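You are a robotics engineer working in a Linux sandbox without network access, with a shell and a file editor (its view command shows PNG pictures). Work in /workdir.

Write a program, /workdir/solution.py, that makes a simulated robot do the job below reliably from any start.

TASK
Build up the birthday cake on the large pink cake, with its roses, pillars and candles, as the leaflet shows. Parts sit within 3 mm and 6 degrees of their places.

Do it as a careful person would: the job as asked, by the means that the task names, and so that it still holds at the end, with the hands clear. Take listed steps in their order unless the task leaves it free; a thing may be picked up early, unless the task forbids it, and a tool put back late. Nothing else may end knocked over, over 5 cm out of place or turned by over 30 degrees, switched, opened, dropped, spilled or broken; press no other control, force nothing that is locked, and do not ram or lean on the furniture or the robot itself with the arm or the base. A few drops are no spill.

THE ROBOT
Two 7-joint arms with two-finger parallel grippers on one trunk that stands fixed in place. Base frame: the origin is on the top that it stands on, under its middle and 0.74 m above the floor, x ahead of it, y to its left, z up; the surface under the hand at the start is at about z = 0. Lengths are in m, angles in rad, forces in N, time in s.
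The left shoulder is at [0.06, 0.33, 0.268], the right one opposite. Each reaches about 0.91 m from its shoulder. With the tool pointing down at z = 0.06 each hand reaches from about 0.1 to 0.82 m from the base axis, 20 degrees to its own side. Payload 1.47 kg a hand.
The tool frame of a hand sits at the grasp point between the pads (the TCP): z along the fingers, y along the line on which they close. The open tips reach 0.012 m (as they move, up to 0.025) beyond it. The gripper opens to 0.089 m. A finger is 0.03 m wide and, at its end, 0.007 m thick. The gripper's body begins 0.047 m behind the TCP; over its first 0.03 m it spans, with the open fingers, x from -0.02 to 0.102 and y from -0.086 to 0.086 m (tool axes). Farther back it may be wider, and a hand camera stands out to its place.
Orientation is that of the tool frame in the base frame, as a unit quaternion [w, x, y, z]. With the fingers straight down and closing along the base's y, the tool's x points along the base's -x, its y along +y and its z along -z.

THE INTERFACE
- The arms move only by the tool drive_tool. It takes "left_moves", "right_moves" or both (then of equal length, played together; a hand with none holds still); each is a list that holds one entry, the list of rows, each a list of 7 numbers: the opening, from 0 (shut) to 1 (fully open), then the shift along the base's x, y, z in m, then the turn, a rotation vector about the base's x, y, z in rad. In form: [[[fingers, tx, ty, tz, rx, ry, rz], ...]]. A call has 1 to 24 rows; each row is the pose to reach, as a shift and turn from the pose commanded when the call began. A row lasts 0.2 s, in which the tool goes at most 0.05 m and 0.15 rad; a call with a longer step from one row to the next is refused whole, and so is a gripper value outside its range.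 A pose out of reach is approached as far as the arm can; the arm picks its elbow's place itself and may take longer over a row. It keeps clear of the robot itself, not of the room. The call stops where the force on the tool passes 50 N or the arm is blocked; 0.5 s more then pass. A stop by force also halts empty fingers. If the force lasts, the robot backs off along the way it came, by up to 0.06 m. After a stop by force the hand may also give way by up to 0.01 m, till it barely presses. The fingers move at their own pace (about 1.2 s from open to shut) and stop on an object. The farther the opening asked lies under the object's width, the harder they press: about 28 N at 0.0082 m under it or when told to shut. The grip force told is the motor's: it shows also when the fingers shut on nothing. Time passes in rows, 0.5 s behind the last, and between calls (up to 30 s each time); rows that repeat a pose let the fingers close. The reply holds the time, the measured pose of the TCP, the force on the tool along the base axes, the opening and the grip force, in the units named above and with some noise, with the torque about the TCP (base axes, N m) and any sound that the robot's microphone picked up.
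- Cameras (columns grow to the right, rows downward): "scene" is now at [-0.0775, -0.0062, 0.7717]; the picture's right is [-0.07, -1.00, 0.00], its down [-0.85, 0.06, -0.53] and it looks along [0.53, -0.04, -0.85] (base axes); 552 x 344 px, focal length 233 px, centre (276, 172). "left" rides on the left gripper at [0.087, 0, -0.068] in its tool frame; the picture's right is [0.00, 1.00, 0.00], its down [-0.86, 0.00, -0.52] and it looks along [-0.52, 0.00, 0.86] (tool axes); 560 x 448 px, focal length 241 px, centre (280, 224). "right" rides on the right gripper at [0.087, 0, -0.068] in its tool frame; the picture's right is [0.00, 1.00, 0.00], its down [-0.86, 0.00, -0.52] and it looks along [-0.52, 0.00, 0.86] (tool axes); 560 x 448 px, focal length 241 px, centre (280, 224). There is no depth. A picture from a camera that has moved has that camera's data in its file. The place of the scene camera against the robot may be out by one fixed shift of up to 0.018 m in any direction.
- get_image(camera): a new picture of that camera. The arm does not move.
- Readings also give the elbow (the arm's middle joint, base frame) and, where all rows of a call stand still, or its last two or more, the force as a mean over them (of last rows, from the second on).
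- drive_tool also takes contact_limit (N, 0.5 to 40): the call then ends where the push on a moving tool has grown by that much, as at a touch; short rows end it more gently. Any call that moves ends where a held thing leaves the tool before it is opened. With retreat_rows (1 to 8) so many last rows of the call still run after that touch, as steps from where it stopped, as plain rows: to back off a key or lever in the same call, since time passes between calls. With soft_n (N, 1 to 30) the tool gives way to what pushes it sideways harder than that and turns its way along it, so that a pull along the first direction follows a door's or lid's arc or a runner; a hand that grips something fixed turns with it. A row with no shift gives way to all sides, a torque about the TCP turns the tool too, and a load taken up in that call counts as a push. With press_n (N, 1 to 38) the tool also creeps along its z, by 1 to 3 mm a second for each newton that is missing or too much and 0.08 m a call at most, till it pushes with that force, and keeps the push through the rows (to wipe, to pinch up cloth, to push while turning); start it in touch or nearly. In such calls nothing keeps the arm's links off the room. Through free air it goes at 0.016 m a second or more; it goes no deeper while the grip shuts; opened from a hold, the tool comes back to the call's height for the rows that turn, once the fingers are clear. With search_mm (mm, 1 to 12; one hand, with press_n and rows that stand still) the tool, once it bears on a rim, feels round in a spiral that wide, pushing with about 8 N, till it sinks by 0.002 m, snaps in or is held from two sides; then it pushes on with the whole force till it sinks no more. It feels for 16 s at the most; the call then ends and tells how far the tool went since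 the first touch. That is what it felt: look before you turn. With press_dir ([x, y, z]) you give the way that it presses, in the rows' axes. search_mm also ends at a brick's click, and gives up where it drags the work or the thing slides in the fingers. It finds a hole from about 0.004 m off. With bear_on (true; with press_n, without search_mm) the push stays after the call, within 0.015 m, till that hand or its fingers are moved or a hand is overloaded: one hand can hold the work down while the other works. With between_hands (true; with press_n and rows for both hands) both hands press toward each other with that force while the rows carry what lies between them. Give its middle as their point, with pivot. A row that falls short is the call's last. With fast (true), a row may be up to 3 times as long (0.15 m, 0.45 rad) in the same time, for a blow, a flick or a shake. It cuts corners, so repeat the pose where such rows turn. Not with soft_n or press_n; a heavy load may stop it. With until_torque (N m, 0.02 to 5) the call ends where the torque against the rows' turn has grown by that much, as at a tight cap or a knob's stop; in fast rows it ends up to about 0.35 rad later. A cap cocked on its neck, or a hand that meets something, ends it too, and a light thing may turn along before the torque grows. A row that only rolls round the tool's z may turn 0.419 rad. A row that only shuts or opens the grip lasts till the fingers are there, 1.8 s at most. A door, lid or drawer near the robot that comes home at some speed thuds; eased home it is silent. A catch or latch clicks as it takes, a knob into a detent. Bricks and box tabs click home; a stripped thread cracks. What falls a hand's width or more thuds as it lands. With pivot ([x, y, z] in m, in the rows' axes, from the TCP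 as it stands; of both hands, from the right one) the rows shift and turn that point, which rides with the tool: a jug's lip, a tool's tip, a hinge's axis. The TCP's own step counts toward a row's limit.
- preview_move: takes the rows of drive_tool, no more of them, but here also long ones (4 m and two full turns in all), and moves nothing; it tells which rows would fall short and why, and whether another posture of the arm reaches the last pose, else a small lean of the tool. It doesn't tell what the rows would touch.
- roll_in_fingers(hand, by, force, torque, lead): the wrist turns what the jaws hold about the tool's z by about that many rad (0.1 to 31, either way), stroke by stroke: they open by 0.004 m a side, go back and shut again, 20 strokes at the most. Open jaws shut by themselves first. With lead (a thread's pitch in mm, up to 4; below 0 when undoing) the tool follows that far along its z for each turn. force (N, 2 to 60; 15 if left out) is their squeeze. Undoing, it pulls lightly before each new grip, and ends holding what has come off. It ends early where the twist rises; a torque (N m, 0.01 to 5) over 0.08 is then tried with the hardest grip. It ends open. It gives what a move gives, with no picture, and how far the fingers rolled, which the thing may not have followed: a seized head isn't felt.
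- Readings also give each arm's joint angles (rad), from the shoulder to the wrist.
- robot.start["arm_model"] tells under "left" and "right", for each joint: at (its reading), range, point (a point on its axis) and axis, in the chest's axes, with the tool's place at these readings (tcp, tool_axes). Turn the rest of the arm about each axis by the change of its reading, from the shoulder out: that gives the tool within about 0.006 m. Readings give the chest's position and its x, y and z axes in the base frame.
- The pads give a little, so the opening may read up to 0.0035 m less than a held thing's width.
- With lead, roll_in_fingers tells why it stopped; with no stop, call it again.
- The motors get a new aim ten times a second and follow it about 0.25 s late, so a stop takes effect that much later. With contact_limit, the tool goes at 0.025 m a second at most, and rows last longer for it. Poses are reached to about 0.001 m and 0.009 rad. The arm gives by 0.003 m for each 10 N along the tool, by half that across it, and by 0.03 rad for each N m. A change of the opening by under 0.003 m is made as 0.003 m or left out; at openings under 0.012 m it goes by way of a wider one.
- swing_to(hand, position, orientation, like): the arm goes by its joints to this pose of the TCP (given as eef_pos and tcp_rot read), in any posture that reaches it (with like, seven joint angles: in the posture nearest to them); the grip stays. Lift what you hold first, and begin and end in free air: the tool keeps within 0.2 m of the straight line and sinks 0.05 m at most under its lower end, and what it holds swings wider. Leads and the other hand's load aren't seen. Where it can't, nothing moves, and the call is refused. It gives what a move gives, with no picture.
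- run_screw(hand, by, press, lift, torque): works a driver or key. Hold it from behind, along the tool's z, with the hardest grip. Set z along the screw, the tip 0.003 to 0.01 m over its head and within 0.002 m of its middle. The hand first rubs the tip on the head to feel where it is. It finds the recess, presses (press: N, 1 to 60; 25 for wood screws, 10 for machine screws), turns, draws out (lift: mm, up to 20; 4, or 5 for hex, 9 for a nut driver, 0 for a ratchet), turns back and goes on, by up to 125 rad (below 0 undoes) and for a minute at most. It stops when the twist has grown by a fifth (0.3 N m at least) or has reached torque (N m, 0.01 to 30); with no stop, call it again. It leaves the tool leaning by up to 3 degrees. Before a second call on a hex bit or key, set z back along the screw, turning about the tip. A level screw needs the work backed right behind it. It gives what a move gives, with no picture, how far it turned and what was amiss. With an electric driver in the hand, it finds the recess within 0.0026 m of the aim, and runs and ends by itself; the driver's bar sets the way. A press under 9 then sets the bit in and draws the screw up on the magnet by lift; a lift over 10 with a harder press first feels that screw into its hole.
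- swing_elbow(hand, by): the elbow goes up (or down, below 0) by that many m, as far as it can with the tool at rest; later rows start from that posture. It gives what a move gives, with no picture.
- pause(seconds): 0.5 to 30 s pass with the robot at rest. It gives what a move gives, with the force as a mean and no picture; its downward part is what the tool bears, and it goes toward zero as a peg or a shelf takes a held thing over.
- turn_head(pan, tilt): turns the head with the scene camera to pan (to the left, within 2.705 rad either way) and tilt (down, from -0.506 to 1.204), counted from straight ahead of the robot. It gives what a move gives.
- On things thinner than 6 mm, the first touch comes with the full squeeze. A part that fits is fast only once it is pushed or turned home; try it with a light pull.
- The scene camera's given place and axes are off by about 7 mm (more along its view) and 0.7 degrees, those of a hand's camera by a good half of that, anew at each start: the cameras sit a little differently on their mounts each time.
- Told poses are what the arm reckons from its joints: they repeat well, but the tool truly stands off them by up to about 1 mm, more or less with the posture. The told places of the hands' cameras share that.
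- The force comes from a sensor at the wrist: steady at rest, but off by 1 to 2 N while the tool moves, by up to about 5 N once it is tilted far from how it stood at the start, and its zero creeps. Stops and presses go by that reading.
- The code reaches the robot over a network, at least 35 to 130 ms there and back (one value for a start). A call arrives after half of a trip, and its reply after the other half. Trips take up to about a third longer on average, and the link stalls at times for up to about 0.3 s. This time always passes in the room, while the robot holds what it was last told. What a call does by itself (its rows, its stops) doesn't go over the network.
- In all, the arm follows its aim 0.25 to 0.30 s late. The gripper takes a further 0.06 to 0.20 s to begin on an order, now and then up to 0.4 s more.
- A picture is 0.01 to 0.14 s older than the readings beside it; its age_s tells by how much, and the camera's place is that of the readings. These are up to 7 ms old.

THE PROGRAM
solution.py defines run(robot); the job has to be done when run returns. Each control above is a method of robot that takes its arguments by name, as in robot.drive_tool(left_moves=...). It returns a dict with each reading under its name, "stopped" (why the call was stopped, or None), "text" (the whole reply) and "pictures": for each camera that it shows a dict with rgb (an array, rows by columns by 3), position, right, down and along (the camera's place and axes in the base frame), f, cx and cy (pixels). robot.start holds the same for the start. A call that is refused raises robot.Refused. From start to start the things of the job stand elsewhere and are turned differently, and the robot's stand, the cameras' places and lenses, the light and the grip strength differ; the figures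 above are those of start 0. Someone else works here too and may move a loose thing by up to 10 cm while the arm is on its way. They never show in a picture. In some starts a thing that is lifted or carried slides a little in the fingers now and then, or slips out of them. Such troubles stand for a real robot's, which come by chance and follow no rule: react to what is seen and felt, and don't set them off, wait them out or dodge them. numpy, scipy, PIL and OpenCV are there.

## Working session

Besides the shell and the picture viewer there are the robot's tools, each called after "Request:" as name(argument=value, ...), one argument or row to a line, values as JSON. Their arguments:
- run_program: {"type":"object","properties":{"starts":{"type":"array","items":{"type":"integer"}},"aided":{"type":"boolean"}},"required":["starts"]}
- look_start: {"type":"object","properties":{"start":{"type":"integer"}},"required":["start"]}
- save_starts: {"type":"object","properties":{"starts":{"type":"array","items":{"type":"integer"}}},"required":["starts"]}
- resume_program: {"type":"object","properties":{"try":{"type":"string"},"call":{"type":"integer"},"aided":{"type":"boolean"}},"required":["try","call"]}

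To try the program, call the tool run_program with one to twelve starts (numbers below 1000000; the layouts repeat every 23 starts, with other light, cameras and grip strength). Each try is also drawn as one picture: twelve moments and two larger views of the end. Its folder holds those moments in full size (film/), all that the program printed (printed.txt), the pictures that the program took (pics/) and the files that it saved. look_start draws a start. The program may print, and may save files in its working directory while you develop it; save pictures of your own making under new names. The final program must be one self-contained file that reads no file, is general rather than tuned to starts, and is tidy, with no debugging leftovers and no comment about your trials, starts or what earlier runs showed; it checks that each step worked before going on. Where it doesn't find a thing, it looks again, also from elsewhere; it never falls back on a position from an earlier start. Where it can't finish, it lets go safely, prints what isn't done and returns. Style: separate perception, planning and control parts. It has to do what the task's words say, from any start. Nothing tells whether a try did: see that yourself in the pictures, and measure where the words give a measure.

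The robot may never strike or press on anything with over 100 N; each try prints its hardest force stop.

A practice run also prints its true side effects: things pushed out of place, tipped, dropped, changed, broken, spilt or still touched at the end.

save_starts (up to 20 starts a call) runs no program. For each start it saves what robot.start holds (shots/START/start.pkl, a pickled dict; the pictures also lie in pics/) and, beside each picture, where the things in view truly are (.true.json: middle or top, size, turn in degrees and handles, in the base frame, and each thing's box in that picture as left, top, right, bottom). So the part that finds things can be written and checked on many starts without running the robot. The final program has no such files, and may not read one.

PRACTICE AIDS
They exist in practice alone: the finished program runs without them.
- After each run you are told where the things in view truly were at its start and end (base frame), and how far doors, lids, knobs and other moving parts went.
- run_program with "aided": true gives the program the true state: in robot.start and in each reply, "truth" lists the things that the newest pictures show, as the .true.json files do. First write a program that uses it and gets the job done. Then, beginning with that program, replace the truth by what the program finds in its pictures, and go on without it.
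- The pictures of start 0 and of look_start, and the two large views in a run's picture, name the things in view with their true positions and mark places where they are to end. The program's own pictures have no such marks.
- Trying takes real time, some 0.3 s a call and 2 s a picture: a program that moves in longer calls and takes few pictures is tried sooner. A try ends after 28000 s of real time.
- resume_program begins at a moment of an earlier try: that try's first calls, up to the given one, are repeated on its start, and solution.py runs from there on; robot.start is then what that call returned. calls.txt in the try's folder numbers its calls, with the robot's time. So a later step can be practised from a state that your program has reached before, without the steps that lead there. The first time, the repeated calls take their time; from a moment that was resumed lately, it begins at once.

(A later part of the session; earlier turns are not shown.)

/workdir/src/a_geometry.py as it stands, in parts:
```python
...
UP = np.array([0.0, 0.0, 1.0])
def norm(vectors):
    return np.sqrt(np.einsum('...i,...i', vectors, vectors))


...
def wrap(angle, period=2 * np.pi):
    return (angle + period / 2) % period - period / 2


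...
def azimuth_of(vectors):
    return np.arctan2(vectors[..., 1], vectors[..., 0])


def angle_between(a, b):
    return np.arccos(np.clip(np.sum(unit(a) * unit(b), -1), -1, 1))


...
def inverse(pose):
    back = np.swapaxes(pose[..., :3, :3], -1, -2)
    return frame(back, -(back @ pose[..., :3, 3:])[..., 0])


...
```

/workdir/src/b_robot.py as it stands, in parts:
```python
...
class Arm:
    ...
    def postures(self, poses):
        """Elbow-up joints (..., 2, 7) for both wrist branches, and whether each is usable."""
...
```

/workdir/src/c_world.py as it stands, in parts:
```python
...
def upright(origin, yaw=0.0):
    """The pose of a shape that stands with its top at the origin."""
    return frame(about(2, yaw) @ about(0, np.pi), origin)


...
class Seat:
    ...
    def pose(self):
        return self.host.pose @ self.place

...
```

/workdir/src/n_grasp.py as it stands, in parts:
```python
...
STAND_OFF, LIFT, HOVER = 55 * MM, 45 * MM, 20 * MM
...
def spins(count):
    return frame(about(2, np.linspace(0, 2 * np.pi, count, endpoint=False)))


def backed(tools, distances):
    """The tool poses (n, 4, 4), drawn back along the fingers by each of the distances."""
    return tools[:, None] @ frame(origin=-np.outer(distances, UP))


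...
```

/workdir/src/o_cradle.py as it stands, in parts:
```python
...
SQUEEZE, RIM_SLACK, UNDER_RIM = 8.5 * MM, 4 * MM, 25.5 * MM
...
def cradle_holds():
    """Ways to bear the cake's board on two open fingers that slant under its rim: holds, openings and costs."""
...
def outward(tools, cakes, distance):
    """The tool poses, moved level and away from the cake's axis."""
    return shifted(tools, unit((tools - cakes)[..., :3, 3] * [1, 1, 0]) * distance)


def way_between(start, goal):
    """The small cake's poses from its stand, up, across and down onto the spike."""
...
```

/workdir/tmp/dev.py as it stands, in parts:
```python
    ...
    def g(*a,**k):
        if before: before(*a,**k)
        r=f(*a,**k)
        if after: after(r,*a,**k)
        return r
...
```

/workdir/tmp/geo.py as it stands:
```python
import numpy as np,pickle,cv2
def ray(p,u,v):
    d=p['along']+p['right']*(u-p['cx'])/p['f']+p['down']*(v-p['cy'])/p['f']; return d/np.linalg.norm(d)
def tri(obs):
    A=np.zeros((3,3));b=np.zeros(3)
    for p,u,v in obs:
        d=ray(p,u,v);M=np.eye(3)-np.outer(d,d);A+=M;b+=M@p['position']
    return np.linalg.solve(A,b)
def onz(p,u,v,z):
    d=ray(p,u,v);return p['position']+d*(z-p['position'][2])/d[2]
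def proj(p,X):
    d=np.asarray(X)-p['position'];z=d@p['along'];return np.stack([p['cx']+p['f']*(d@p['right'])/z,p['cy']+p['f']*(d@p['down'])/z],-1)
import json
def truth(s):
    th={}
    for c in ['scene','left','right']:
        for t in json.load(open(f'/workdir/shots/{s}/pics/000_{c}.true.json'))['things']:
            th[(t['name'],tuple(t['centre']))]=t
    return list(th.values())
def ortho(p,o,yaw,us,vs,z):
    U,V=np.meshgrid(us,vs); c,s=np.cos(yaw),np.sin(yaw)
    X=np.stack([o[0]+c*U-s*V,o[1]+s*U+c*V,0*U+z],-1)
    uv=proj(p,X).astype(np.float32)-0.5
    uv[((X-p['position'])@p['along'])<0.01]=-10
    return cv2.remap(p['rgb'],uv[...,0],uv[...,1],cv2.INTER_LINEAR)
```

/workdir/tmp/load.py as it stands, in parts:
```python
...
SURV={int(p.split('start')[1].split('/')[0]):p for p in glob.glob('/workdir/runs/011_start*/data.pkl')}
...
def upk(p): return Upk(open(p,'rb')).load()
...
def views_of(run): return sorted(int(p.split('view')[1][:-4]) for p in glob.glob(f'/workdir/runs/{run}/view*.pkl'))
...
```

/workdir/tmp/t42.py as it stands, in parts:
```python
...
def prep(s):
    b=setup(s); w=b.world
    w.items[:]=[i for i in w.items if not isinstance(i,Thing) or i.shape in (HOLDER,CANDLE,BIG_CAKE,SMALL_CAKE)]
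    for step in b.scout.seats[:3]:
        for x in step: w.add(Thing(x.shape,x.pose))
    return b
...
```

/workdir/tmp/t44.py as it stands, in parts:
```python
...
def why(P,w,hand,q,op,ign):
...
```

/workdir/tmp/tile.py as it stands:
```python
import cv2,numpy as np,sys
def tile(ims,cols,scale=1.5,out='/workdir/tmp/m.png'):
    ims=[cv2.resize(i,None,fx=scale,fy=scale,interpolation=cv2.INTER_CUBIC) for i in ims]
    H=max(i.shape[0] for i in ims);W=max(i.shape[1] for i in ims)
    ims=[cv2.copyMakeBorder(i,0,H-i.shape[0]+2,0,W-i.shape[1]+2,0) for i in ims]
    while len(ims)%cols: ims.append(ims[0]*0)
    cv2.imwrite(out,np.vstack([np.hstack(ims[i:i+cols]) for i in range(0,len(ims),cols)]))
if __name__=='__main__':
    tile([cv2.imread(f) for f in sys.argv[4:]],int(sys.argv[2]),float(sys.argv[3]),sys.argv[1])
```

```bash
cd /workdir; cat > tmp/t45.py <<'EOF'
import sys
exec(open('/workdir/tmp/t44.py').read().split("if __name__=='__main__':\n  s=")[0])
s=int(sys.argv[1]); hand=sys.argv[2]
b=prep(s); w=b.world; H=b.handling; P=b.planner; small=b.scout.small; seat=b.scout.seats[3][0]
holds,op,c=cradle_holds(); arm=P.arms[hand]
goal=min(seat.pose@spins(4),key=lambda g:abs(wrap(azimuth_of(g[:3,0])-azimuth_of(small.pose[:3,0]))))
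way=way_between(small.pose,goal)
for az in map(float,sys.argv[3:]):
    side=inverse(upright(small.top,np.radians(az)))@small.pose
    hs=holds@side; tools=way@inverse(hs)[:,None]
    clear=[outward(tools[:,e],way[e],SQUEEZE+RIM_SLACK) for e in (0,-1)]
    paths=np.concatenate([backed(clear[0],[STAND_OFF,0]),tools,backed(clear[1],[0,STAND_OFF])],1)
    q,ok=arm.postures(paths)
    for i in range(len(paths)):
      for j in (0,1):
        if ok[i,:,j].sum()<8 or op[i]<.07: continue
        T=paths[i,2]; o=[]
        for k in range(paths.shape[1]):
            y=why(P,w,hand,q[i,k,j],op[i],[small]) if ok[i,k,j] else f'IK{np.round(q[i,k,j],1)}'
            y=' '.join(z for z in y.split(' ') if not (z.startswith('board:') and int(z.split(':')[2])>1))
            if y: o.append(f'{k}:{y}')
        print(int(az),f'lean{np.degrees(angle_between(T[:3,2],-UP)):.0f}',"in" if T[2,0]>0 else "out",j,f'jump{np.abs(np.diff(q[i,:,j],axis=0)).max():.1f}',' | '.join(o)[:200])
EOF
OMP_NUM_THREADS=1 python3 tmp/t45.py 13 left 60 75 90;  OMP_NUM_THREADS=1 python3 tmp/t45.py 13 right -90 -98 -105; OMP_NUM_THREADS=1 python3 tmp/t45.py 18 left 65 80;  OMP_NUM_THREADS=1 python3 tmp/t45.py 18 right -90 -105
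```

```text
60 lean24 in 0 jump0.4 0:IK[ 0.3 -0.6  0.   3.   0.5  0.9 -2.2] | 1:IK[ 0.5 -0.3  0.   3.1  0.8  0.6 -2.3] | 2:IK[ 0.5 -0.3  0.   3.1  0.8  0.6 -2.3] | 3:IK[ 0.4 -0.7  0.   3.   0.5  1.  -2. ]
60 lean24 in 1 jump0.5 1:board:b27:-2 | 8:IK[ 0.5  0.8 -0.   1.1 -2.7 -1.3  1.4] | 11:IK[ 0.4  0.8 -0.   1.1 -2.7 -1.3  1.3]
60 lean24 out 0 jump0.4 0:IK[ 0.3 -0.6  0.   3.   0.5  0.9  0.9] | 1:IK[ 0.5 -0.3  0.   3.1  0.8  0.6  0.8] | 2:IK[ 0.5 -0.3  0.   3.1  0.8  0.6  0.8] | 3:IK[ 0.4 -0.7  0.   3.   0.5  1.   1.1]
60 lean24 out 1 jump0.5 1:IK[ 0.1  0.2 -0.   2.7 -2.4 -0.6 -2.7] | 2:IK[ 0.1  0.2 -0.   2.7 -2.4 -0.6 -2.7] | 8:IK[ 0.5  0.8 -0.   1.1 -2.7 -1.3 -1.8] | 11:IK[ 0.4  0.8 -0.   1.1 -2.7 -1.3 -1.8]
60 lean30 in 0 jump0.4 1:IK[ 0.3 -0.3  0.   3.   0.9  0.7 -2.5] | 2:IK[ 0.4 -0.3  0.   3.   0.9  0.7 -2.5]
60 lean30 in 1 jump0.5 1:board:b27:-3
60 lean30 out 0 jump0.4 1:IK[ 0.3 -0.3  0.   3.   0.9  0.7  0.6] | 2:IK[ 0.4 -0.3  0.   3.   0.9  0.7  0.7]
60 lean30 out 1 jump0.5 0:IK[-0.1  0.2 -0.   2.6 -2.5 -0.8 -2.7] | 1:IK[-0.   0.3 -0.   2.6 -2.4 -0.6 -2.9] | 2:IK[ 0.   0.3 -0.   2.7 -2.3 -0.6 -2.9]
60 lean36 in 0 jump0.4 1:board:b27:-4
60 lean36 in 1 jump0.5 1:board:b27:-4
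60 lean36 out 0 jump0.4 1:board:b119:-4 candle:b211:1 | 2:board:b211:-1 candle:b211:-4
60 lean36 out 1 jump0.5 0:IK[-0.2  0.3 -0.   2.5 -2.5 -0.9 -2.8] | 1:IK[-0.1  0.4 -0.   2.6 -2.3 -0.7 -3. ] | 2:IK[-0.1  0.4 -0.   2.6 -2.3 -0.7 -3. ] | 3:IK[-0.   0.1 -0.   2.6 -2.4 -0.9 -2.7]
60 lean42 in 0 jump0.4 0:IK[-0.  -0.2  0.   2.9  0.7  1.1 -2.7] | 1:IK[ 0.1 -0.1  0.   2.9  0.9  0.9 -2.8] | 2:IK[ 0.2 -0.1  0.   2.9  1.   0.9 -2.7]
60 lean42 in 1 jump0.5 1:board:b27:-5 candle:b207:1
60 lean42 out 0 jump0.4 1:board:b211:-9 candle:b211:2 | 2:board:b211:-14 candle:b211:-4
60 lean42 out 1 jump0.5 0:IK[-0.2  0.4 -0.   2.5 -2.5 -0.9 -2.9] | 1:IK[-0.2  0.5 -0.   2.6 -2.3 -0.8 -3.1] | 2:IK[-0.1  0.5 -0.   2.6 -2.3 -0.8 -3.1] | 3:IK[-0.1  0.2 -0.   2.6 -2.4 -1.  -2.8]
75 lean24 in 0 jump0.5 0:IK[ 0.2 -0.9  0.   3.2  0.5  0.9 -2. ] | 1:IK[ 0.5 -0.5  0.   3.2  0.9  0.5 -2.1] | 2:IK[ 0.6 -0.5  0.   3.2  1.   0.5 -2.1] | 3:IK[ 0.4 -1.   0.   3.2  0.5  1.  -1.7]
75 lean24 in 1 jump0.6 1:board:b27:-2
75 lean24 out 0 jump0.5 0:IK[ 0.2 -0.9  0.   3.2  0.5  0.9  1.2] | 1:IK[ 0.5 -0.5  0.   3.2  0.9  0.5  1. ] | 2:IK[ 0.6 -0.5  0.   3.2  1.   0.5  1. ] | 3:IK[ 0.4 -1.   0.   3.2  0.5  1.   1.4]
75 lean24 out 1 jump0.6 1:IK[-0.1  0.1 -0.   2.9 -2.2 -0.5 -2.8] | 2:IK[-0.   0.1 -0.   2.9 -2.2 -0.5 -2.8]
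75 lean30 in 0 jump0.5 0:IK[ 0.1 -0.8  0.   3.2  0.6  1.  -2.2] | 1:IK[ 0.4 -0.5  0.   3.2  1.   0.6 -2.3] | 2:IK[ 0.5 -0.5  0.   3.2  1.1  0.6 -2.3] | 3:IK[ 0.3 -1.   0.   3.2  0.6  1.1 -1.9]
75 lean30 in 1 jump0.6 1:board:b27:-3
75 lean30 out 0 jump0.5 0:IK[ 0.1 -0.8  0.   3.2  0.6  1.   1. ] | 1:IK[ 0.4 -0.5  0.   3.2  1.   0.6  0.8] | 2:IK[ 0.5 -0.5  0.   3.2  1.1  0.6  0.8] | 3:IK[ 0.3 -1.   0.   3.2  0.6  1.1  1.3]
75 lean30 out 1 jump0.6 0:IK[-0.3  0.  -0.   2.8 -2.4 -0.7 -2.7] | 1:IK[-0.2  0.2 -0.   2.9 -2.2 -0.6 -3. ] | 2:IK[-0.2  0.2 -0.   2.9 -2.1 -0.6 -3. ]
75 lean36 in 0 jump0.6 0:IK[-0.1 -0.7  0.   3.1  0.7  1.  -2.4] | 1:IK[ 0.2 -0.4  0.   3.2  1.1  0.7 -2.5] | 2:IK[ 0.3 -0.4  0.   3.2  1.1  0.7 -2.5] | 3:IK[ 0.2 -0.9  0.   3.2  0.7  1.1 -2.1] | 4:own:3
75 lean36 in 1 jump0.5 1:board:b27:-4 | 4:own:3
75 lean36 out 0 jump0.6 0:IK[-0.1 -0.7  0.   3.1  0.7  1.   0.8] | 1:IK[ 0.2 -0.4  0.   3.2  1.1  0.7  0.6] | 2:IK[ 0.3 -0.4  0.   3.2  1.1  0.7  0.6] | 3:IK[ 0.2 -0.9  0.   3.2  0.7  1.1  1.1] | 4:own:3
75 lean36 out 1 jump6.0 0:IK[-0.4  0.1 -0.   2.8 -2.4 -0.8 -2.9] | 1:IK[-0.3  0.3 -0.   2.8 -2.1 -0.6  3.1] | 2:IK[-0.3  0.3 -0.   2.9 -2.1 -0.6  3.1] | 3:IK[-0.2 -0.1  0.   2.8 -2.4 -0.9 -2.7] | 4:own:3
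75 lean42 in 0 jump0.6 0:IK[-0.2 -0.5  0.   3.1  0.8  1.1 -2.6] | 1:IK[ 0.1 -0.3  0.   3.1  1.1  0.8 -2.7] | 2:IK[ 0.2 -0.3  0.   3.1  1.2  0.8 -2.7] | 3:IK[ 0.  -0.8  0.   3.1  0.8  1.2 -2.2] | 4:own:0
75 lean42 in 1 jump0.5 1:board:b27:-5 | 4:own:0
75 lean42 out 0 jump0.6 0:IK[-0.2 -0.5  0.   3.1  0.8  1.1  0.6] | 1:IK[ 0.1 -0.3  0.   3.1  1.1  0.8  0.4] | 2:IK[ 0.2 -0.3  0.   3.1  1.2  0.8  0.5] | 3:IK[ 0.  -0.8  0.   3.1  0.8  1.2  0.9] | 4:own:0
75 lean42 out 1 jump6.0 0:IK[-0.5  0.3 -0.   2.7 -2.4 -0.8 -3. ] | 1:IK[-0.4  0.4 -0.   2.8 -2.1 -0.7  3. ] | 2:IK[-0.3  0.4 -0.   2.8 -2.1 -0.7  3. ] | 3:IK[-0.3  0.  -0.   2.8 -2.3 -0.9 -2.8] | 4:own:0
90 lean24 in 1 jump0.9 0:own:-24 | 1:IK[-0.2 -0.   0.   3.1 -2.  -0.4  0.2] | 2:IK[-0.2 -0.   0.   3.1 -1.9 -0.4  0.2] | 3:own:-10
90 lean24 out 1 jump0.9 0:own:-24 | 1:IK[-0.2 -0.   0.   3.1 -2.  -0.4 -3. ] | 2:IK[-0.2 -0.   0.   3.1 -1.9 -0.4 -2.9] | 3:own:-10
90 lean30 in 1 jump0.9 0:IK[-0.5 -0.2  0.   3.  -2.4 -0.7  0.4] | 1:IK[-0.4  0.1 -0.   3.1 -1.9 -0.5 -0.1] | 2:IK[-0.4  0.1 -0.   3.1 -1.8 -0.5 -0.1] | 3:own:-20 | 4:own:-1
90 lean30 out 1 jump5.8 0:IK[-0.5 -0.2  0.   3.  -2.4 -0.7 -2.7] | 1:IK[-0.4  0.1 -0.   3.1 -1.9 -0.5  3. ] | 2:IK[-0.4  0.1 -0.   3.1 -1.8 -0.5  3. ] | 3:own:-20 | 4:own:-1
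90 lean36 in 1 jump0.9 0:own:-24 | 1:IK[-0.6  0.2 -0.   3.1 -1.9 -0.5 -0.3] | 2:IK[-0.5  0.2 -0.   3.1 -1.8 -0.6 -0.4] | 3:IK[-0.3 -0.3  0.   3.  -2.3 -0.8  0.5] | 4:own:-8
90 lean36 out 1 jump5.8 0:IK[-0.6 -0.   0.   3.  -2.4 -0.7 -3. ] | 1:IK[-0.6  0.2 -0.   3.1 -1.9 -0.5  2.8] | 2:IK[-0.5  0.2 -0.   3.1 -1.8 -0.6  2.8] | 3:IK[-0.3 -0.3  0.   3.  -2.3 -0.8 -2.6] | 4:own:-8
90 lean42 in 1 jump0.8 0:own:-14 | 1:IK[-0.7  0.4 -0.   3.1 -2.  -0.6 -0.4] | 2:IK[-0.7  0.4 -0.   3.1 -1.8 -0.6 -0.5] | 3:IK[-0.5 -0.1  0.   3.  -2.2 -0.9  0.3] | 4:own:-19
90 lean42 out 1 jump5.8 0:IK[-0.8  0.2 -0.   3.  -2.4 -0.7 -3.1] | 1:IK[-0.7  0.4 -0.   3.1 -2.  -0.6  2.7] | 2:IK[-0.7  0.4 -0.   3.1 -1.8 -0.6  2.7] | 3:IK[-0.5 -0.1  0.   3.  -2.2 -0.9 -2.9] | 4:own:-19
-90 lean24 in 0 jump1.9 0:IK[ 1.2 -0.2 -0.   2.9  1.3  0.1 -1.6] | 1:IK[ 1.3  0.1  0.   2.8  2.5  0.2 -2.8] | 2:IK[ 1.3  0.1  0.   2.8  2.5  0.2 -2.8] | 3:head post:b159:-7
-90 lean24 in 1 jump1.3 0:head post:b159:-8 | 1:head post:b159:-8 | 2:head post:b159:-8 | 3:head post:b159:-8 | 4:IK[ 1.1 -0.  -0.   2.1 -2.8 -0.7  2.4] | 5:IK[ 0.8 -0.  -0.   2.2 -2.7 -0.7  2.1]
-90 lean24 out 0 jump1.9 0:IK[ 1.2 -0.2 -0.   2.9  1.3  0.1  1.6] | 1:IK[1.3 0.1 0.  2.8 2.5 0.2 0.4] | 2:IK[1.3 0.1 0.  2.8 2.5 0.2 0.4] | 3:head post:b187:-7
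-90 lean24 out 1 jump1.3 0:head post:b187:-8 | 1:head post:b187:-8 | 2:head post:b187:-8 | 3:head post:b187:-8 | 4:IK[ 1.1 -0.  -0.   2.1 -2.8 -0.7 -0.7] | 5:IK[ 0.8 -0.  -0.   2.2 -2.7 -0.7 -1. ]
-90 lean30 in 0 jump1.0 0:IK[ 1.3 -0.2 -0.   2.9  2.1  0.2 -2.4] | 1:IK[ 1.4  0.1  0.   2.6  2.4  0.2 -2.6] | 2:IK[ 1.4  0.1  0.   2.6  2.5  0.2 -2.7] | 3:IK[ 1.3 -0.2 -0.   2.8  1.5  0.2 -1.7]
-90 lean30 in 1 jump1.4 0:head post:b159:-8 | 1:head post:b159:-8 | 2:head post:b159:-8 | 3:head post:b159:-8
-90 lean30 out 0 jump1.0 0:IK[ 1.3 -0.2 -0.   2.9  2.2  0.2  0.7] | 1:IK[1.4 0.1 0.  2.6 2.4 0.2 0.5] | 2:IK[1.4 0.1 0.  2.6 2.5 0.2 0.4] | 3:IK[ 1.3 -0.2 -0.   2.8  1.5  0.2  1.4]
-90 lean30 out 1 jump1.4 0:head post:b187:-8 | 1:IK[ 0.9  0.2  0.   2.8 -0.8 -0.4 -3. ] | 2:IK[ 0.9  0.2  0.   2.8 -0.8 -0.4 -3. ] | 3:head post:b187:-8
-90 lean36 in 0 jump1.4 0:IK[ 1.3 -0.2 -0.   2.8  2.1  0.2 -2.3] | 1:head post:b159:-8 | 2:head post:b159:-8 | 3:IK[ 1.3 -0.2 -0.   2.8  2.1  0.2 -2.3] | 4:IK[ 1.2 -0.5 -0.   2.8  0.7  0.3 -1. ]
-90 lean36 in 1 jump1.0 0:head post:b159:-8 | 1:head post:b159:-8 | 2:head post:b159:-8 | 3:head post:b159:-8
-90 lean36 out 0 jump1.4 0:IK[ 1.3 -0.2 -0.   2.8  2.1  0.2  0.8] | 1:head post:b187:-8 | 2:head post:b187:-8 | 3:IK[ 1.3 -0.2 -0.   2.8  2.1  0.2  0.8] | 4:IK[ 1.2 -0.5 -0.   2.8  0.7  0.3  2.2]
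-90 lean36 out 1 jump6.3 0:IK[ 0.7  0.   0.   2.9 -1.1 -0.5 -2.9] | 1:IK[ 0.9  0.3  0.   2.9 -0.6 -0.6  3.1] | 2:IK[ 0.9  0.3  0.   2.8 -0.6 -0.6 -3.1] | 3:head post:b187:-8
-90 lean42 in 0 jump0.9 0:head post:b159:-5 | 1:IK[ 1.2  0.1  0.   2.7  2.5  0.4 -2.8] | 2:IK[ 1.2  0.1  0.   2.6  2.5  0.4 -2.8] | 3:IK[ 1.3 -0.2 -0.   2.7  2.1  0.2 -2.3] | 4:IK[ 1.3 -0.5 -0.   2.8  1.2  0.2 -1.4]
-90 lean42 in 1 jump1.0 0:head post:b159:-5 | 1:head post:b159:-8 | 2:head post:b159:-8 | 3:head post:b159:-8
-90 lean42 out 0 jump0.9 0:head post:b187:-5 | 1:head post:b187:-8 | 2:head post:b187:-8 | 3:IK[ 1.3 -0.2 -0.   2.7  2.1  0.2  0.8] | 4:IK[ 1.3 -0.5 -0.   2.8  1.2  0.2  1.8]
-90 lean42 out 1 jump5.8 0:IK[ 0.7  0.1  0.   3.  -0.9 -0.7  3.1] | 1:IK[ 0.9  0.4  0.   2.9 -0.6 -0.9  3. ] | 2:IK[ 0.9  0.4  0.   2.9 -0.6 -0.8  3. ] | 3:IK[ 0.8  0.   0.   2.8 -1.1 -0.6 -2.8]
-98 lean24 in 0 jump2.5 0:IK[ 1.1 -0.2 -0.   2.9  1.6  0.1 -2. ] | 1:IK[ 1.3  0.1  0.   2.8  3.   0.2 -3.1] | 2:IK[ 1.3  0.1  0.   2.8  2.9  0.2 -3. ] | 3:IK[ 1.3 -0.2 -0.   2.8  0.5  0.1 -0.6]
-98 lean24 in 1 jump2.3 0:head post:b159:-25 | 1:head post:b159:-20 | 2:head post:b161:-10 | 3:IK[ 1.1  0.1  0.   2.3 -2.8 -0.4  2.6] | 4:IK[ 1.2 -0.  -0.   2.2 -3.  -0.6  2.8] | 5:IK[ 0.9 -0.1 -0.   2.2 -2.8 -0.7  2.4]
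-98 lean30 in 1 jump2.0 0:head post:b159:-26 | 1:head post:b159:-23 | 2:head post:b159:-14 | 3:head post:b159:-14 | 4:IK[ 1.1 -0.1 -0.   2.3 -2.8 -0.5  2.6]
-98 lean30 out 1 jump2.0 0:head post:b187:-26 | 1:IK[ 1.1  0.2  0.   2.9 -0.4 -0.5 -3.1] | 2:IK[ 1.1  0.2  0.   2.8 -0.4 -0.4 -3.1] | 3:head post:b187:-14 | 4:IK[ 1.1 -0.1 -0.   2.3 -2.8 -0.5 -0.5]
-98 lean36 in 1 jump1.6 0:IK[ 1.  -0.  -0.   3.  -0.6 -0.5  0.1] | 1:head post:b159:-23 | 2:head post:b159:-20 | 3:head post:b159:-20
-98 lean36 out 1 jump6.1 0:IK[ 1.  -0.  -0.   3.  -0.6 -0.5 -3. ] | 1:IK[ 1.1  0.3  0.   2.9 -0.3 -0.7  3.1] | 2:IK[ 1.1  0.3  0.   2.9 -0.3 -0.7  3.1] | 3:head post:b187:-20
-98 lean42 in 1 jump1.4 0:IK[ 1.   0.1  0.   3.1 -0.4 -0.8 -0. ] | 1:head post:b159:-24 | 2:head post:b159:-23 | 3:head post:b159:-23
-98 lean42 out 1 jump6.0 0:IK[ 1.   0.1  0.   3.1 -0.4 -0.8  3.1] | 1:IK[ 1.1  0.4  0.   2.9 -0.3 -0.9  3.1] | 2:IK[ 1.1  0.4  0.   2.9 -0.3 -0.9  3.1] | 3:IK[ 1.  -0.1 -0.   3.  -0.6 -0.5 -2.9]
-105 lean24 in 0 jump3.0 0:IK[ 1.2  0.   0.   2.4  0.1  0.3 -0.2] | 1:IK[ 1.3  0.1  0.   2.9  3.1  0.3 -3.1] | 2:IK[ 1.3  0.1  0.   2.8  3.1  0.2 -3.1] | 3:IK[ 1.3 -0.2 -0.   2.8  0.1  0.1 -0.2]
-105 lean30 in 1 jump3.0 0:IK[ 1.2 -0.2 -0.   3.  -0.2 -0.3  0.1] | 1:head post:b165:-21 | 2:head post:b165:-18 | 3:IK[ 1.2 -0.  -0.   2.4 -3.  -0.2  3. ] | 4:IK[ 1.3 -0.1 -0.   2.3 -3.1 -0.5  3.1] | 5:IK[ 0.9 -0.2 -0.   2.3 
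-105 lean36 in 1 jump2.9 0:IK[ 1.2 -0.1 -0.   3.1 -0.1 -0.5  0. ] | 1:head post:b161:-27 | 2:head post:b165:-21 | 3:head post:b162:-15 | 4:IK[ 1.3 -0.2 -0.   2.4 -3.  -0.4  3. ]
-105 lean42 in 1 jump2.6 0:IK[ 1.2  0.1  0.   3.1 -0.1 -0.8 -0. ] | 1:head post:b161:-29 | 2:head post:b161:-21 | 3:head post:b161:-21
-105 lean42 out 1 jump6.2 0:IK[ 1.3  0.1  0.   3.1 -0.1 -0.8  3.1] | 1:IK[ 1.3  0.4  0.   3.  -0.  -0.9  3.1] | 2:IK[ 1.3  0.4  0.   2.9 -0.  -0.9  3.1] | 3:IK[ 1.3 -0.1 -0.   3.  -0.1 -0.5 -3.1]
65 lean24 in 0 jump0.4 1:IK[ 0.4 -0.3  0.   3.   0.8  0.6 -2.4] | 2:IK[ 0.4 -0.3  0.   3.   0.8  0.6 -2.3]
65 lean24 out 0 jump0.4 1:IK[ 0.4 -0.3  0.   3.   0.8  0.6  0.8] | 2:IK[ 0.4 -0.3  0.   3.   0.8  0.6  0.8]
65 lean30 in 0 jump0.4 1:board:b27:-3
65 lean30 in 1 jump0.6 1:board:b27:-3
65 lean30 out 0 jump0.4 1:board:b119:-3 candle:b211:-7 | 2:candle:b211:-11
65 lean30 out 1 jump0.6 0:IK[-0.2  0.2 -0.   2.6 -2.5 -0.8 -2.7] | 1:IK[-0.1  0.3 -0.   2.6 -2.4 -0.7 -2.8] | 2:IK[-0.1  0.3 -0.   2.6 -2.3 -0.6 -2.8]
65 lean36 in 0 jump0.4 1:board:b27:-4
65 lean36 in 1 jump0.6 1:board:b27:-4 | 11:IK[ 0.1  1.1 -0.   0.7 -2.6 -1.6  1.2]
65 lean36 out 0 jump0.4 1:board:b119:-4 candle:b211:-5 | 2:board:b211:-1 candle:b211:-11
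65 lean42 in 0 jump0.4 0:IK[-0.1 -0.2  0.   2.8  0.7  1.1 -2.7] | 1:IK[ 0.1 -0.1  0.   2.9  0.9  0.9 -2.8] | 2:IK[ 0.1 -0.1  0.   2.9  1.   0.9 -2.7]
65 lean42 in 1 jump0.7 1:board:b27:-5 candle:b207:-2 | 8:IK[ 0.1  1.  -0.   0.9 -2.5 -1.6  1.1] | 11:IK[ 0.1  1.2 -0.   0.6 -2.5 -1.7  1.2]
65 lean42 out 0 jump0.4 1:board:b211:-12 candle:b211:-4 | 2:board:b211:-14 candle:b211:-11
80 lean24 in 0 jump0.5 0:IK[ 0.1 -0.8  0.   3.2  0.5  0.9 -2. ] | 1:IK[ 0.4 -0.5  0.   3.2  0.9  0.5 -2.2] | 2:IK[ 0.5 -0.5  0.   3.2  1.   0.5 -2.1] | 3:IK[ 0.3 -1.   0.   3.1  0.5  1.  -1.7]
80 lean24 in 1 jump0.6 1:board:b27:-2
80 lean24 out 0 jump0.5 0:IK[ 0.1 -0.8  0.   3.2  0.5  0.9  1.2] | 1:IK[ 0.4 -0.5  0.   3.2  0.9  0.5  1. ] | 2:IK[ 0.5 -0.5  0.   3.2  1.   0.5  1. ] | 3:IK[ 0.3 -1.   0.   3.1  0.5  1.   1.4]
80 lean24 out 1 jump0.6 1:IK[-0.2  0.1 -0.   2.8 -2.2 -0.5 -2.8] | 2:IK[-0.1  0.1 -0.   2.8 -2.2 -0.5 -2.8]
80 lean30 in 0 jump0.5 0:IK[ 0.  -0.7  0.   3.1  0.7  0.9 -2.2] | 1:IK[ 0.3 -0.4  0.   3.2  1.   0.6 -2.4] | 2:IK[ 0.4 -0.4  0.   3.2  1.1  0.6 -2.4] | 3:IK[ 0.2 -0.9  0.   3.1  0.6  1.  -1.9]
80 lean30 in 1 jump0.5 1:board:b27:-2
80 lean30 out 0 jump0.5 0:IK[ 0.  -0.7  0.   3.1  0.7  0.9  0.9] | 1:IK[ 0.3 -0.4  0.   3.2  1.   0.6  0.8] | 2:IK[ 0.4 -0.4  0.   3.2  1.1  0.6  0.8] | 3:IK[ 0.2 -0.9  0.   3.1  0.6  1.   1.2]
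80 lean30 out 1 jump0.5 0:IK[-0.3  0.  -0.   2.8 -2.4 -0.7 -2.7] | 1:IK[-0.3  0.2 -0.   2.8 -2.2 -0.6 -3. ] | 2:IK[-0.2  0.2 -0.   2.9 -2.1 -0.6 -3. ]
80 lean36 in 0 jump0.5 0:IK[-0.1 -0.6  0.   3.1  0.7  1.  -2.4] | 1:IK[ 0.1 -0.4  0.   3.1  1.1  0.7 -2.6] | 2:IK[ 0.2 -0.4  0.   3.1  1.1  0.7 -2.5] | 3:IK[ 0.1 -0.9  0.   3.1  0.7  1.1 -2.1]
80 lean36 in 1 jump0.5 1:board:b27:-3 holder:b166:2
80 lean36 out 0 jump0.5 0:IK[-0.1 -0.6  0.   3.1  0.7  1.   0.7] | 1:IK[ 0.1 -0.4  0.   3.1  1.1  0.7  0.6] | 2:IK[ 0.2 -0.4  0.   3.1  1.1  0.7  0.6] | 3:IK[ 0.1 -0.9  0.   3.1  0.7  1.1  1.1]
80 lean36 out 1 jump6.3 0:IK[-0.4  0.2 -0.   2.7 -2.4 -0.8 -2.9] | 1:IK[-0.4  0.3 -0.   2.8 -2.1 -0.6 -3.1] | 2:IK[-0.3  0.3 -0.   2.8 -2.1 -0.6  3.1]
80 lean42 in 0 jump0.5 0:IK[-0.2 -0.5  0.   3.1  0.8  1.1 -2.6] | 1:IK[ 0.  -0.3  0.   3.1  1.1  0.8 -2.7] | 2:IK[ 0.1 -0.3  0.   3.1  1.2  0.8 -2.7] | 3:IK[-0.  -0.8  0.   3.1  0.8  1.2 -2.3]
80 lean42 in 1 jump0.4 1:board:b27:-4 holder:b166:-1 | 2:holder:b166:4
80 lean42 out 0 jump0.5 0:IK[-0.2 -0.5  0.   3.1  0.8  1.1  0.6] | 1:IK[ 0.  -0.3  0.   3.1  1.1  0.8  0.4] | 2:IK[ 0.1 -0.3  0.   3.1  1.2  0.8  0.4] | 3:IK[-0.  -0.8  0.   3.1  0.8  1.2  0.9]
80 lean42 out 1 jump6.0 0:IK[-0.5  0.3 -0.   2.7 -2.4 -0.8 -3. ] | 1:IK[-0.5  0.4 -0.   2.8 -2.1 -0.7  3.1] | 2:IK[-0.4  0.4 -0.   2.8 -2.1 -0.7  3. ] | 3:IK[-0.3  0.1 -0.   2.8 -2.3 -0.9 -2.8]
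-90 lean24 in 0 jump1.6 0:IK[ 1.2 -0.1 -0.   2.8  1.   0.2 -1.3] | 1:IK[ 1.2  0.1  0.   2.7  2.3  0.2 -2.6] | 2:IK[ 1.2  0.2  0.   2.7  2.2  0.2 -2.6]
-90 lean24 in 1 jump0.8 4:IK[ 1.   0.1  0.   2.1 -2.8 -0.7  2.4] | 5:IK[ 0.8  0.1  0.   2.  -2.7 -0.8  2.1] | 8:IK[ 0.4  0.6  0.   1.4 -2.7 -1.1  1.8]
-90 lean24 out 0 jump1.6 0:IK[ 1.2 -0.1 -0.   2.8  1.   0.2  1.8] | 1:IK[1.2 0.1 0.  2.7 2.3 0.2 0.6] | 2:IK[1.2 0.2 0.  2.7 2.2 0.2 0.6]
-90 lean24 out 1 jump0.8 4:IK[ 1.   0.1  0.   2.1 -2.8 -0.7 -0.8] | 5:IK[ 0.8  0.1  0.   2.  -2.7 -0.8 -1. ] | 8:IK[ 0.4  0.6  0.   1.4 -2.7 -1.1 -1.3]
-90 lean30 in 0 jump1.1 0:IK[ 1.2 -0.1 -0.   2.8  1.7  0.2 -2. ] | 1:IK[ 1.3  0.2  0.   2.6  2.2  0.2 -2.4] | 2:IK[ 1.3  0.2  0.   2.6  2.3  0.2 -2.5] | 3:IK[ 1.3 -0.1 -0.   2.7  1.2  0.2 -1.4]
-90 lean30 in 1 jump1.3 
-90 lean30 out 0 jump1.1 0:IK[ 1.2 -0.1 -0.   2.8  1.7  0.2  1.1] | 1:IK[1.3 0.2 0.  2.6 2.2 0.2 0.7] | 2:IK[1.3 0.2 0.  2.6 2.3 0.2 0.6] | 3:IK[ 1.3 -0.1 -0.   2.7  1.2  0.2  1.7]
-90 lean30 out 1 jump1.3 1:IK[ 0.8  0.3  0.   2.7 -1.  -0.4 -2.9] | 2:IK[ 0.9  0.3  0.   2.7 -1.  -0.4 -2.8]
-90 lean36 in 0 jump0.9 0:IK[ 1.2 -0.1 -0.   2.7  1.9  0.2 -2.2] | 3:IK[ 1.3 -0.1 -0.   2.7  1.7  0.2 -1.9]
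-90 lean36 in 1 jump0.9 
-90 lean36 out 0 jump0.9 0:IK[ 1.2 -0.1 -0.   2.7  1.9  0.2  0.9] | 3:IK[ 1.3 -0.1 -0.   2.7  1.7  0.2  1.2]
-90 lean36 out 1 jump0.9 0:IK[ 0.7  0.1  0.   2.8 -1.2 -0.5 -2.8] | 1:IK[ 0.8  0.3  0.   2.8 -0.8 -0.6 -3.1] | 2:IK[ 0.9  0.3  0.   2.7 -0.8 -0.6 -3.1]
-90 lean42 in 0 jump0.8 1:IK[ 1.1  0.1  0.   2.6  2.3  0.4 -2.7] | 2:IK[ 1.2  0.2  0.   2.6  2.4  0.4 -2.7] | 3:IK[ 1.2 -0.1 -0.   2.7  1.9  0.2 -2.2] | 4:IK[ 1.2 -0.4 -0.   2.7  1.2  0.3 -1.4]
-90 lean42 in 1 jump0.9 
-90 lean42 out 0 jump0.8 3:IK[ 1.2 -0.1 -0.   2.7  1.9  0.2  0.9] | 4:IK[ 1.2 -0.4 -0.   2.7  1.2  0.3  1.7]
-90 lean42 out 1 jump6.1 0:IK[ 0.7  0.2  0.   2.9 -1.  -0.7 -3.1] | 1:IK[ 0.8  0.4  0.   2.8 -0.7 -0.8  3.1] | 2:IK[ 0.8  0.4  0.   2.8 -0.7 -0.8  3.1] | 3:IK[ 0.8  0.1  0.   2.7 -1.2 -0.6 -2.7]
-105 lean24 in 0 jump3.5 0:IK[ 1.4  0.   0.   2.5 -0.3  0.2  0.4] | 1:IK[ 1.3  0.2  0.   2.8  3.1  0.2 -3.1] | 2:IK[ 1.3  0.2  0.   2.7  3.   0.2 -3.1] | 3:IK[ 1.2 -0.1 -0.   2.7  0.2  0.1 -0.3]
-105 lean30 in 0 jump6.0 0:IK[ 1.3 -0.1 -0.   3.   3.1  0.2 -3.1] | 1:IK[ 1.5  0.2  0.   2.6 -2.7  0.2  2.8] | 2:IK[ 1.5  0.2  0.   2.6 -2.8  0.2  2.9] | 3:IK[ 1.3  0.   0.   2.4 -0.   0.2  0.1]
-105 lean30 in 1 jump2.6 0:head post:b159:-14 | 1:head post:b159:-2 | 3:IK[ 1.1  0.1  0.   2.3 -2.8 -0.3  2.6] | 4:IK[ 1.2 -0.1 -0.   2.2 -3.  -0.5  2.9] | 5:IK[ 0.9 -0.  -0.   2.2 -2.7 -0.5  2.4]
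-105 lean36 in 1 jump2.4 0:IK[ 1.1 -0.  -0.   3.  -0.3 -0.5  0.1] | 1:head post:b159:-8 | 4:IK[ 1.1 -0.2 -0.   2.3 -2.8 -0.4  2.7]
-105 lean42 in 1 jump1.9 0:IK[ 1.1  0.1  0.   3.1 -0.2 -0.8 -0. ] | 1:head post:b159:-11 | 2:head post:b159:-2 | 3:head post:b159:-2
-105 lean42 out 1 jump6.2 0:IK[ 1.1  0.1  0.   3.1 -0.2 -0.8  3.1] | 1:IK[ 1.2  0.4  0.   2.9 -0.1 -0.9  3.1] | 2:IK[ 1.2  0.4  0.   2.9 -0.1 -0.9  3.1] | 3:IK[ 1.1 -0.  -0.   2.9 -0.3 -0.5 -3. ]
```

```bash
cd /workdir; cat > tmp/t46.py <<'EOF'
exec(open('/workdir/tmp/load.py').read())
C=[]
for run in sorted(glob.glob('/workdir/runs/01[4-7]_start*')):
    run=run.split('/')[-1]
    for n in views_of(run):
        v=upk(f'/workdir/runs/{run}/view{n}.pkl')
        if not v.hand or not v.robot: continue
        k=len(v.robot)//2; R=v.robot[k:] if v.hand=='left' else v.robot[:k]
        B=[b for b in R if isinstance(b,Ball)]
        e=max(B[5:],key=lambda b:b.reach)
        loc=(e.centre-v.eye)@v.pose[:3,:3]
        if loc[2]>0.15 and abs(loc[0]/loc[2])<.9 and -.75<loc[1]/loc[2]<.1: C.append((norm(loc),run,n,len(B),(e.centre-v.eye)[2]/norm(loc)))
C.sort(); print(len(C)); print(C[:12])
EOF
OMP_NUM_THREADS=1 python3 tmp/t46.py; ls runs | tail -30; ls runs/017_start3 | head; ls runs/017_start3/film
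```

```text
2
[(np.float64(0.6897869702226123), '014_start3', 447, 17, np.float64(0.5420772270940133)), (np.float64(0.6987067149333653), '014_start3', 457, 17, np.float64(0.5388776493085323))]
010_start2
010_start7
011_start0
011_start1
011_start11
011_start13
011_start18
011_start19
011_start2
011_start3
011_start4
011_start6
011_start7
011_start9
012_start0
013_start0
013_start19
013_start3
013_start4
014_start0
014_start1
014_start19
014_start3
014_start4
014_start5
014_start6
014_start7
015_start3
016_start3
017_start3
calls.txt
film
film.png
held1102.pkl
held544.pkl
held550.pkl
held559.pkl
held568.pkl
held577.pkl
held614.pkl
00_687s.png
01_767s.png
02_809s.png
03_901s.png
04_949s.png
05_1053s.png
06_1111s.png
07_1232s.png
08_1298s.png
09_1443s.png
10_1519s.png
11_1666s.png
```

```bash
cd /workdir; ls runs/014_start19/film runs/014_start4/film; python3 -c "
from PIL import Image
import glob
f=sorted(glob.glob('runs/014_start4/film/*'))
print(Image.open(f[0]).size)
ims=[Image.open(x) for x in (f[3],f[6],f[-2],f[-1])]
w,h=ims[0].size
m=Image.new('RGB',(2*w,2*h))
for i,x in enumerate(ims): m.paste(x,(i%2*w,i//2*h))
m.save('tmp/m.png')"
```

```text
runs/014_start19/film:
00_0s.png
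01_37s.png
02_106s.png
03_133s.png
04_189s.png
05_265s.png
06_364s.png
07_508s.png
08_698s.png
09_819s.png
10_960s.png
11_1122s.png

runs/014_start4/film:
00_0s.png
01_37s.png
02_121s.png
03_172s.png
04_238s.png
05_330s.png
06_509s.png
07_702s.png
08_870s.png
09_1016s.png
10_1253s.png
11_1433s.png
(640, 400)
```

View /workdir/tmp/m.png

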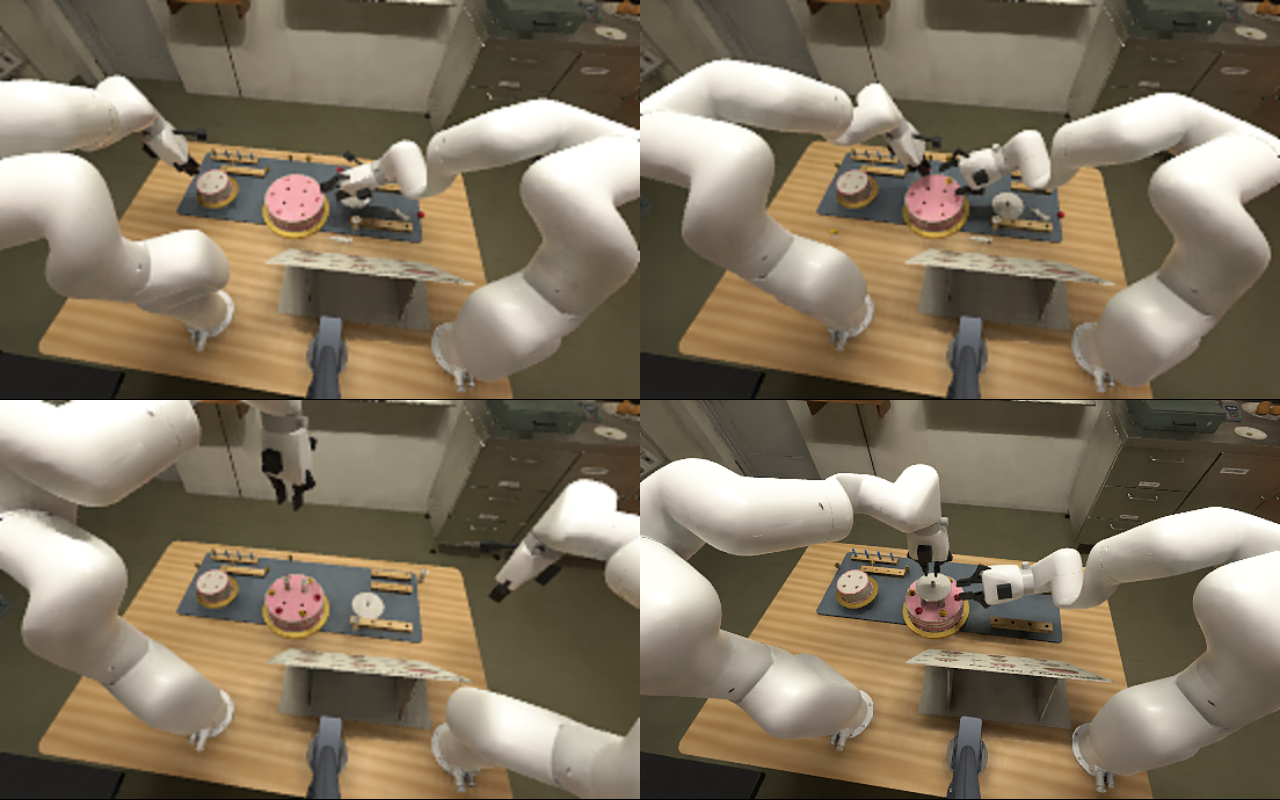

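```bash
cd /workdir; cat > tmp/t47.py <<'EOF'
exec(open('/workdir/tmp/load.py').read())
for s in range(20):
    T={}
    for f in glob.glob(f'/workdir/shots/{s}/pics/*.true.json'):
        j=json.load(open(f)); j=j if isinstance(j,list) else j.get('things',j)
        for t in j: T[t['name']]=t
    o=[]
    for k,t in T.items():
        if 'leaf' in k or 'cake' in k and 'stand' not in k: o.append(f"{k[:12]} {np.round(t.get('centre',t.get('middle')),3)} y{t.get('yaw',t.get('turn'))}"+(f" {t.get('size')} t{t.get('tilt')}" if 'leaf' in k else ''))
    e=''
    if s in SURV:
        lf=pickle.load(open(f'/workdir/tmp/lay{s}.pkl','rb'))[1]; e=f'est {np.round(lf[:3,3],3)} {np.degrees(azimuth_of(lf[:3,0])):.0f}'
    print(s,' | '.join(sorted(o)),e)
EOF
OMP_NUM_THREADS=1 python3 tmp/t47.py
```

```text
0 large pink c [ 0.456 -0.016  0.049] y134.0 | small white  [0.213 0.153 0.066] y134.0 | spiked cake  [ 0.489 -0.196  0.021] y-62.0 est [ 0.447 -0.448  0.133] 55
1 large pink c [ 0.463 -0.021  0.049] y134.0 | small white  [0.219 0.146 0.066] y134.0 | spiked cake  [ 0.651 -0.284  0.021] y132.0 est [ 0.374 -0.417  0.133] 64
2 large pink c [0.462 0.155 0.049] y0.0 | small white  [0.468 0.441 0.066] y88.0 | spiked cake  [ 0.323 -0.065  0.011] y-179.0 est [ 0.245 -0.068  0.133] 1
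3 large pink c [ 0.463 -0.032  0.049] y135.0 | small white  [0.216 0.131 0.066] y135.0 | spiked cake  [ 0.578 -0.368  0.036] y-131.0 est [ 0.481 -0.497  0.133] 43
4 large pink c [0.425 0.157 0.049] y-90.0 | small white  [0.445 0.44  0.066] y90.0 | spiked cake  [ 0.607 -0.28   0.036] y52.0 est [ 0.21  -0.055  0.133] 1
5 large pink c [ 0.466 -0.041  0.049] y135.0 | small white  [0.218 0.122 0.066] y135.0 | spiked cake  [ 0.475 -0.296  0.011] y-147.0 
6 large pink c [0.519 0.19  0.049] y3.0 | small white  [0.445 0.44  0.066] y90.0 | spiked cake  [ 0.324 -0.075  0.011] y-175.0 est [ 0.219 -0.021  0.133] -6
7 large pink c [ 0.466 -0.032  0.049] y135.0 | small white  [0.218 0.129 0.066] y135.0 | spiked cake  [ 0.635 -0.45   0.011] y77.0 est [ 0.417 -0.594  0.094] 122
8 large pink c [ 0.463 -0.032  0.049] y135.0 | small white  [0.216 0.131 0.066] y135.0 | spiked cake  [ 0.49  -0.204  0.021] y-112.0 
9 large pink c [ 0.463 -0.032  0.049] y135.0 | small white  [0.216 0.131 0.066] y135.0 | spiked cake  [ 0.751 -0.207  0.021] y54.0 est [ 0.427 -0.484  0.133] 28
10 large pink c [ 0.487 -0.034  0.049] y133.0 | small white  [0.246 0.138 0.066] y133.0 | spiked cake  [ 0.408 -0.178  0.036] y-79.0 
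11 large pink c [0.502 0.144 0.049] y90.0 | small white  [0.441 0.434 0.066] y90.0 | spiked cake  [0.328 0.222 0.011] y-10.0 est [ 0.228 -0.046  0.133] 0
12 large pink c [ 0.451 -0.032  0.049] y135.0 | small white  [0.203 0.131 0.066] y135.0 | spiked cake  [ 0.665 -0.291  0.021] y-157.0 
13 large pink c [ 0.428 -0.055  0.049] y132.0 | small white  [0.188 0.119 0.066] y132.0 | spiked cake  [ 0.599 -0.289  0.022] y143.0 est [ 0.44  -0.529  0.133] 38
14 large pink c [ 0.455 -0.001  0.049] y49.0 | small white  [0.213 0.13  0.066] y135.0 | spiked cake  [ 0.747 -0.346  0.019] y29.0 
15 large pink c [ 0.463 -0.032  0.049] y135.0 | small white  [0.216 0.131 0.066] y135.0 | spiked cake  [ 0.508 -0.343  0.011] y27.0 
16 large pink c [ 0.463 -0.032  0.049] y135.0 | small white  [0.216 0.131 0.066] y135.0 | spiked cake  [ 0.47  -0.337  0.011] y60.0 
17 large pink c [ 0.465 -0.033  0.049] y136.0 | small white  [0.215 0.125 0.066] y136.0 | spiked cake  [ 0.626 -0.267  0.021] y88.0 
18 large pink c [0.5   0.041 0.049] y43.0 | small white  [0.216 0.131 0.066] y135.0 | spiked cake  [ 0.691 -0.021  0.014] y-41.0 est [ 0.512 -0.444  0.133] 48
19 large pink c [0.497 0.161 0.049] y88.0 | small white  [0.448 0.452 0.066] y88.0 | spiked cake  [ 0.493 -0.157  0.021] y-170.0 est [ 0.199 -0.033  0.133] -2
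```

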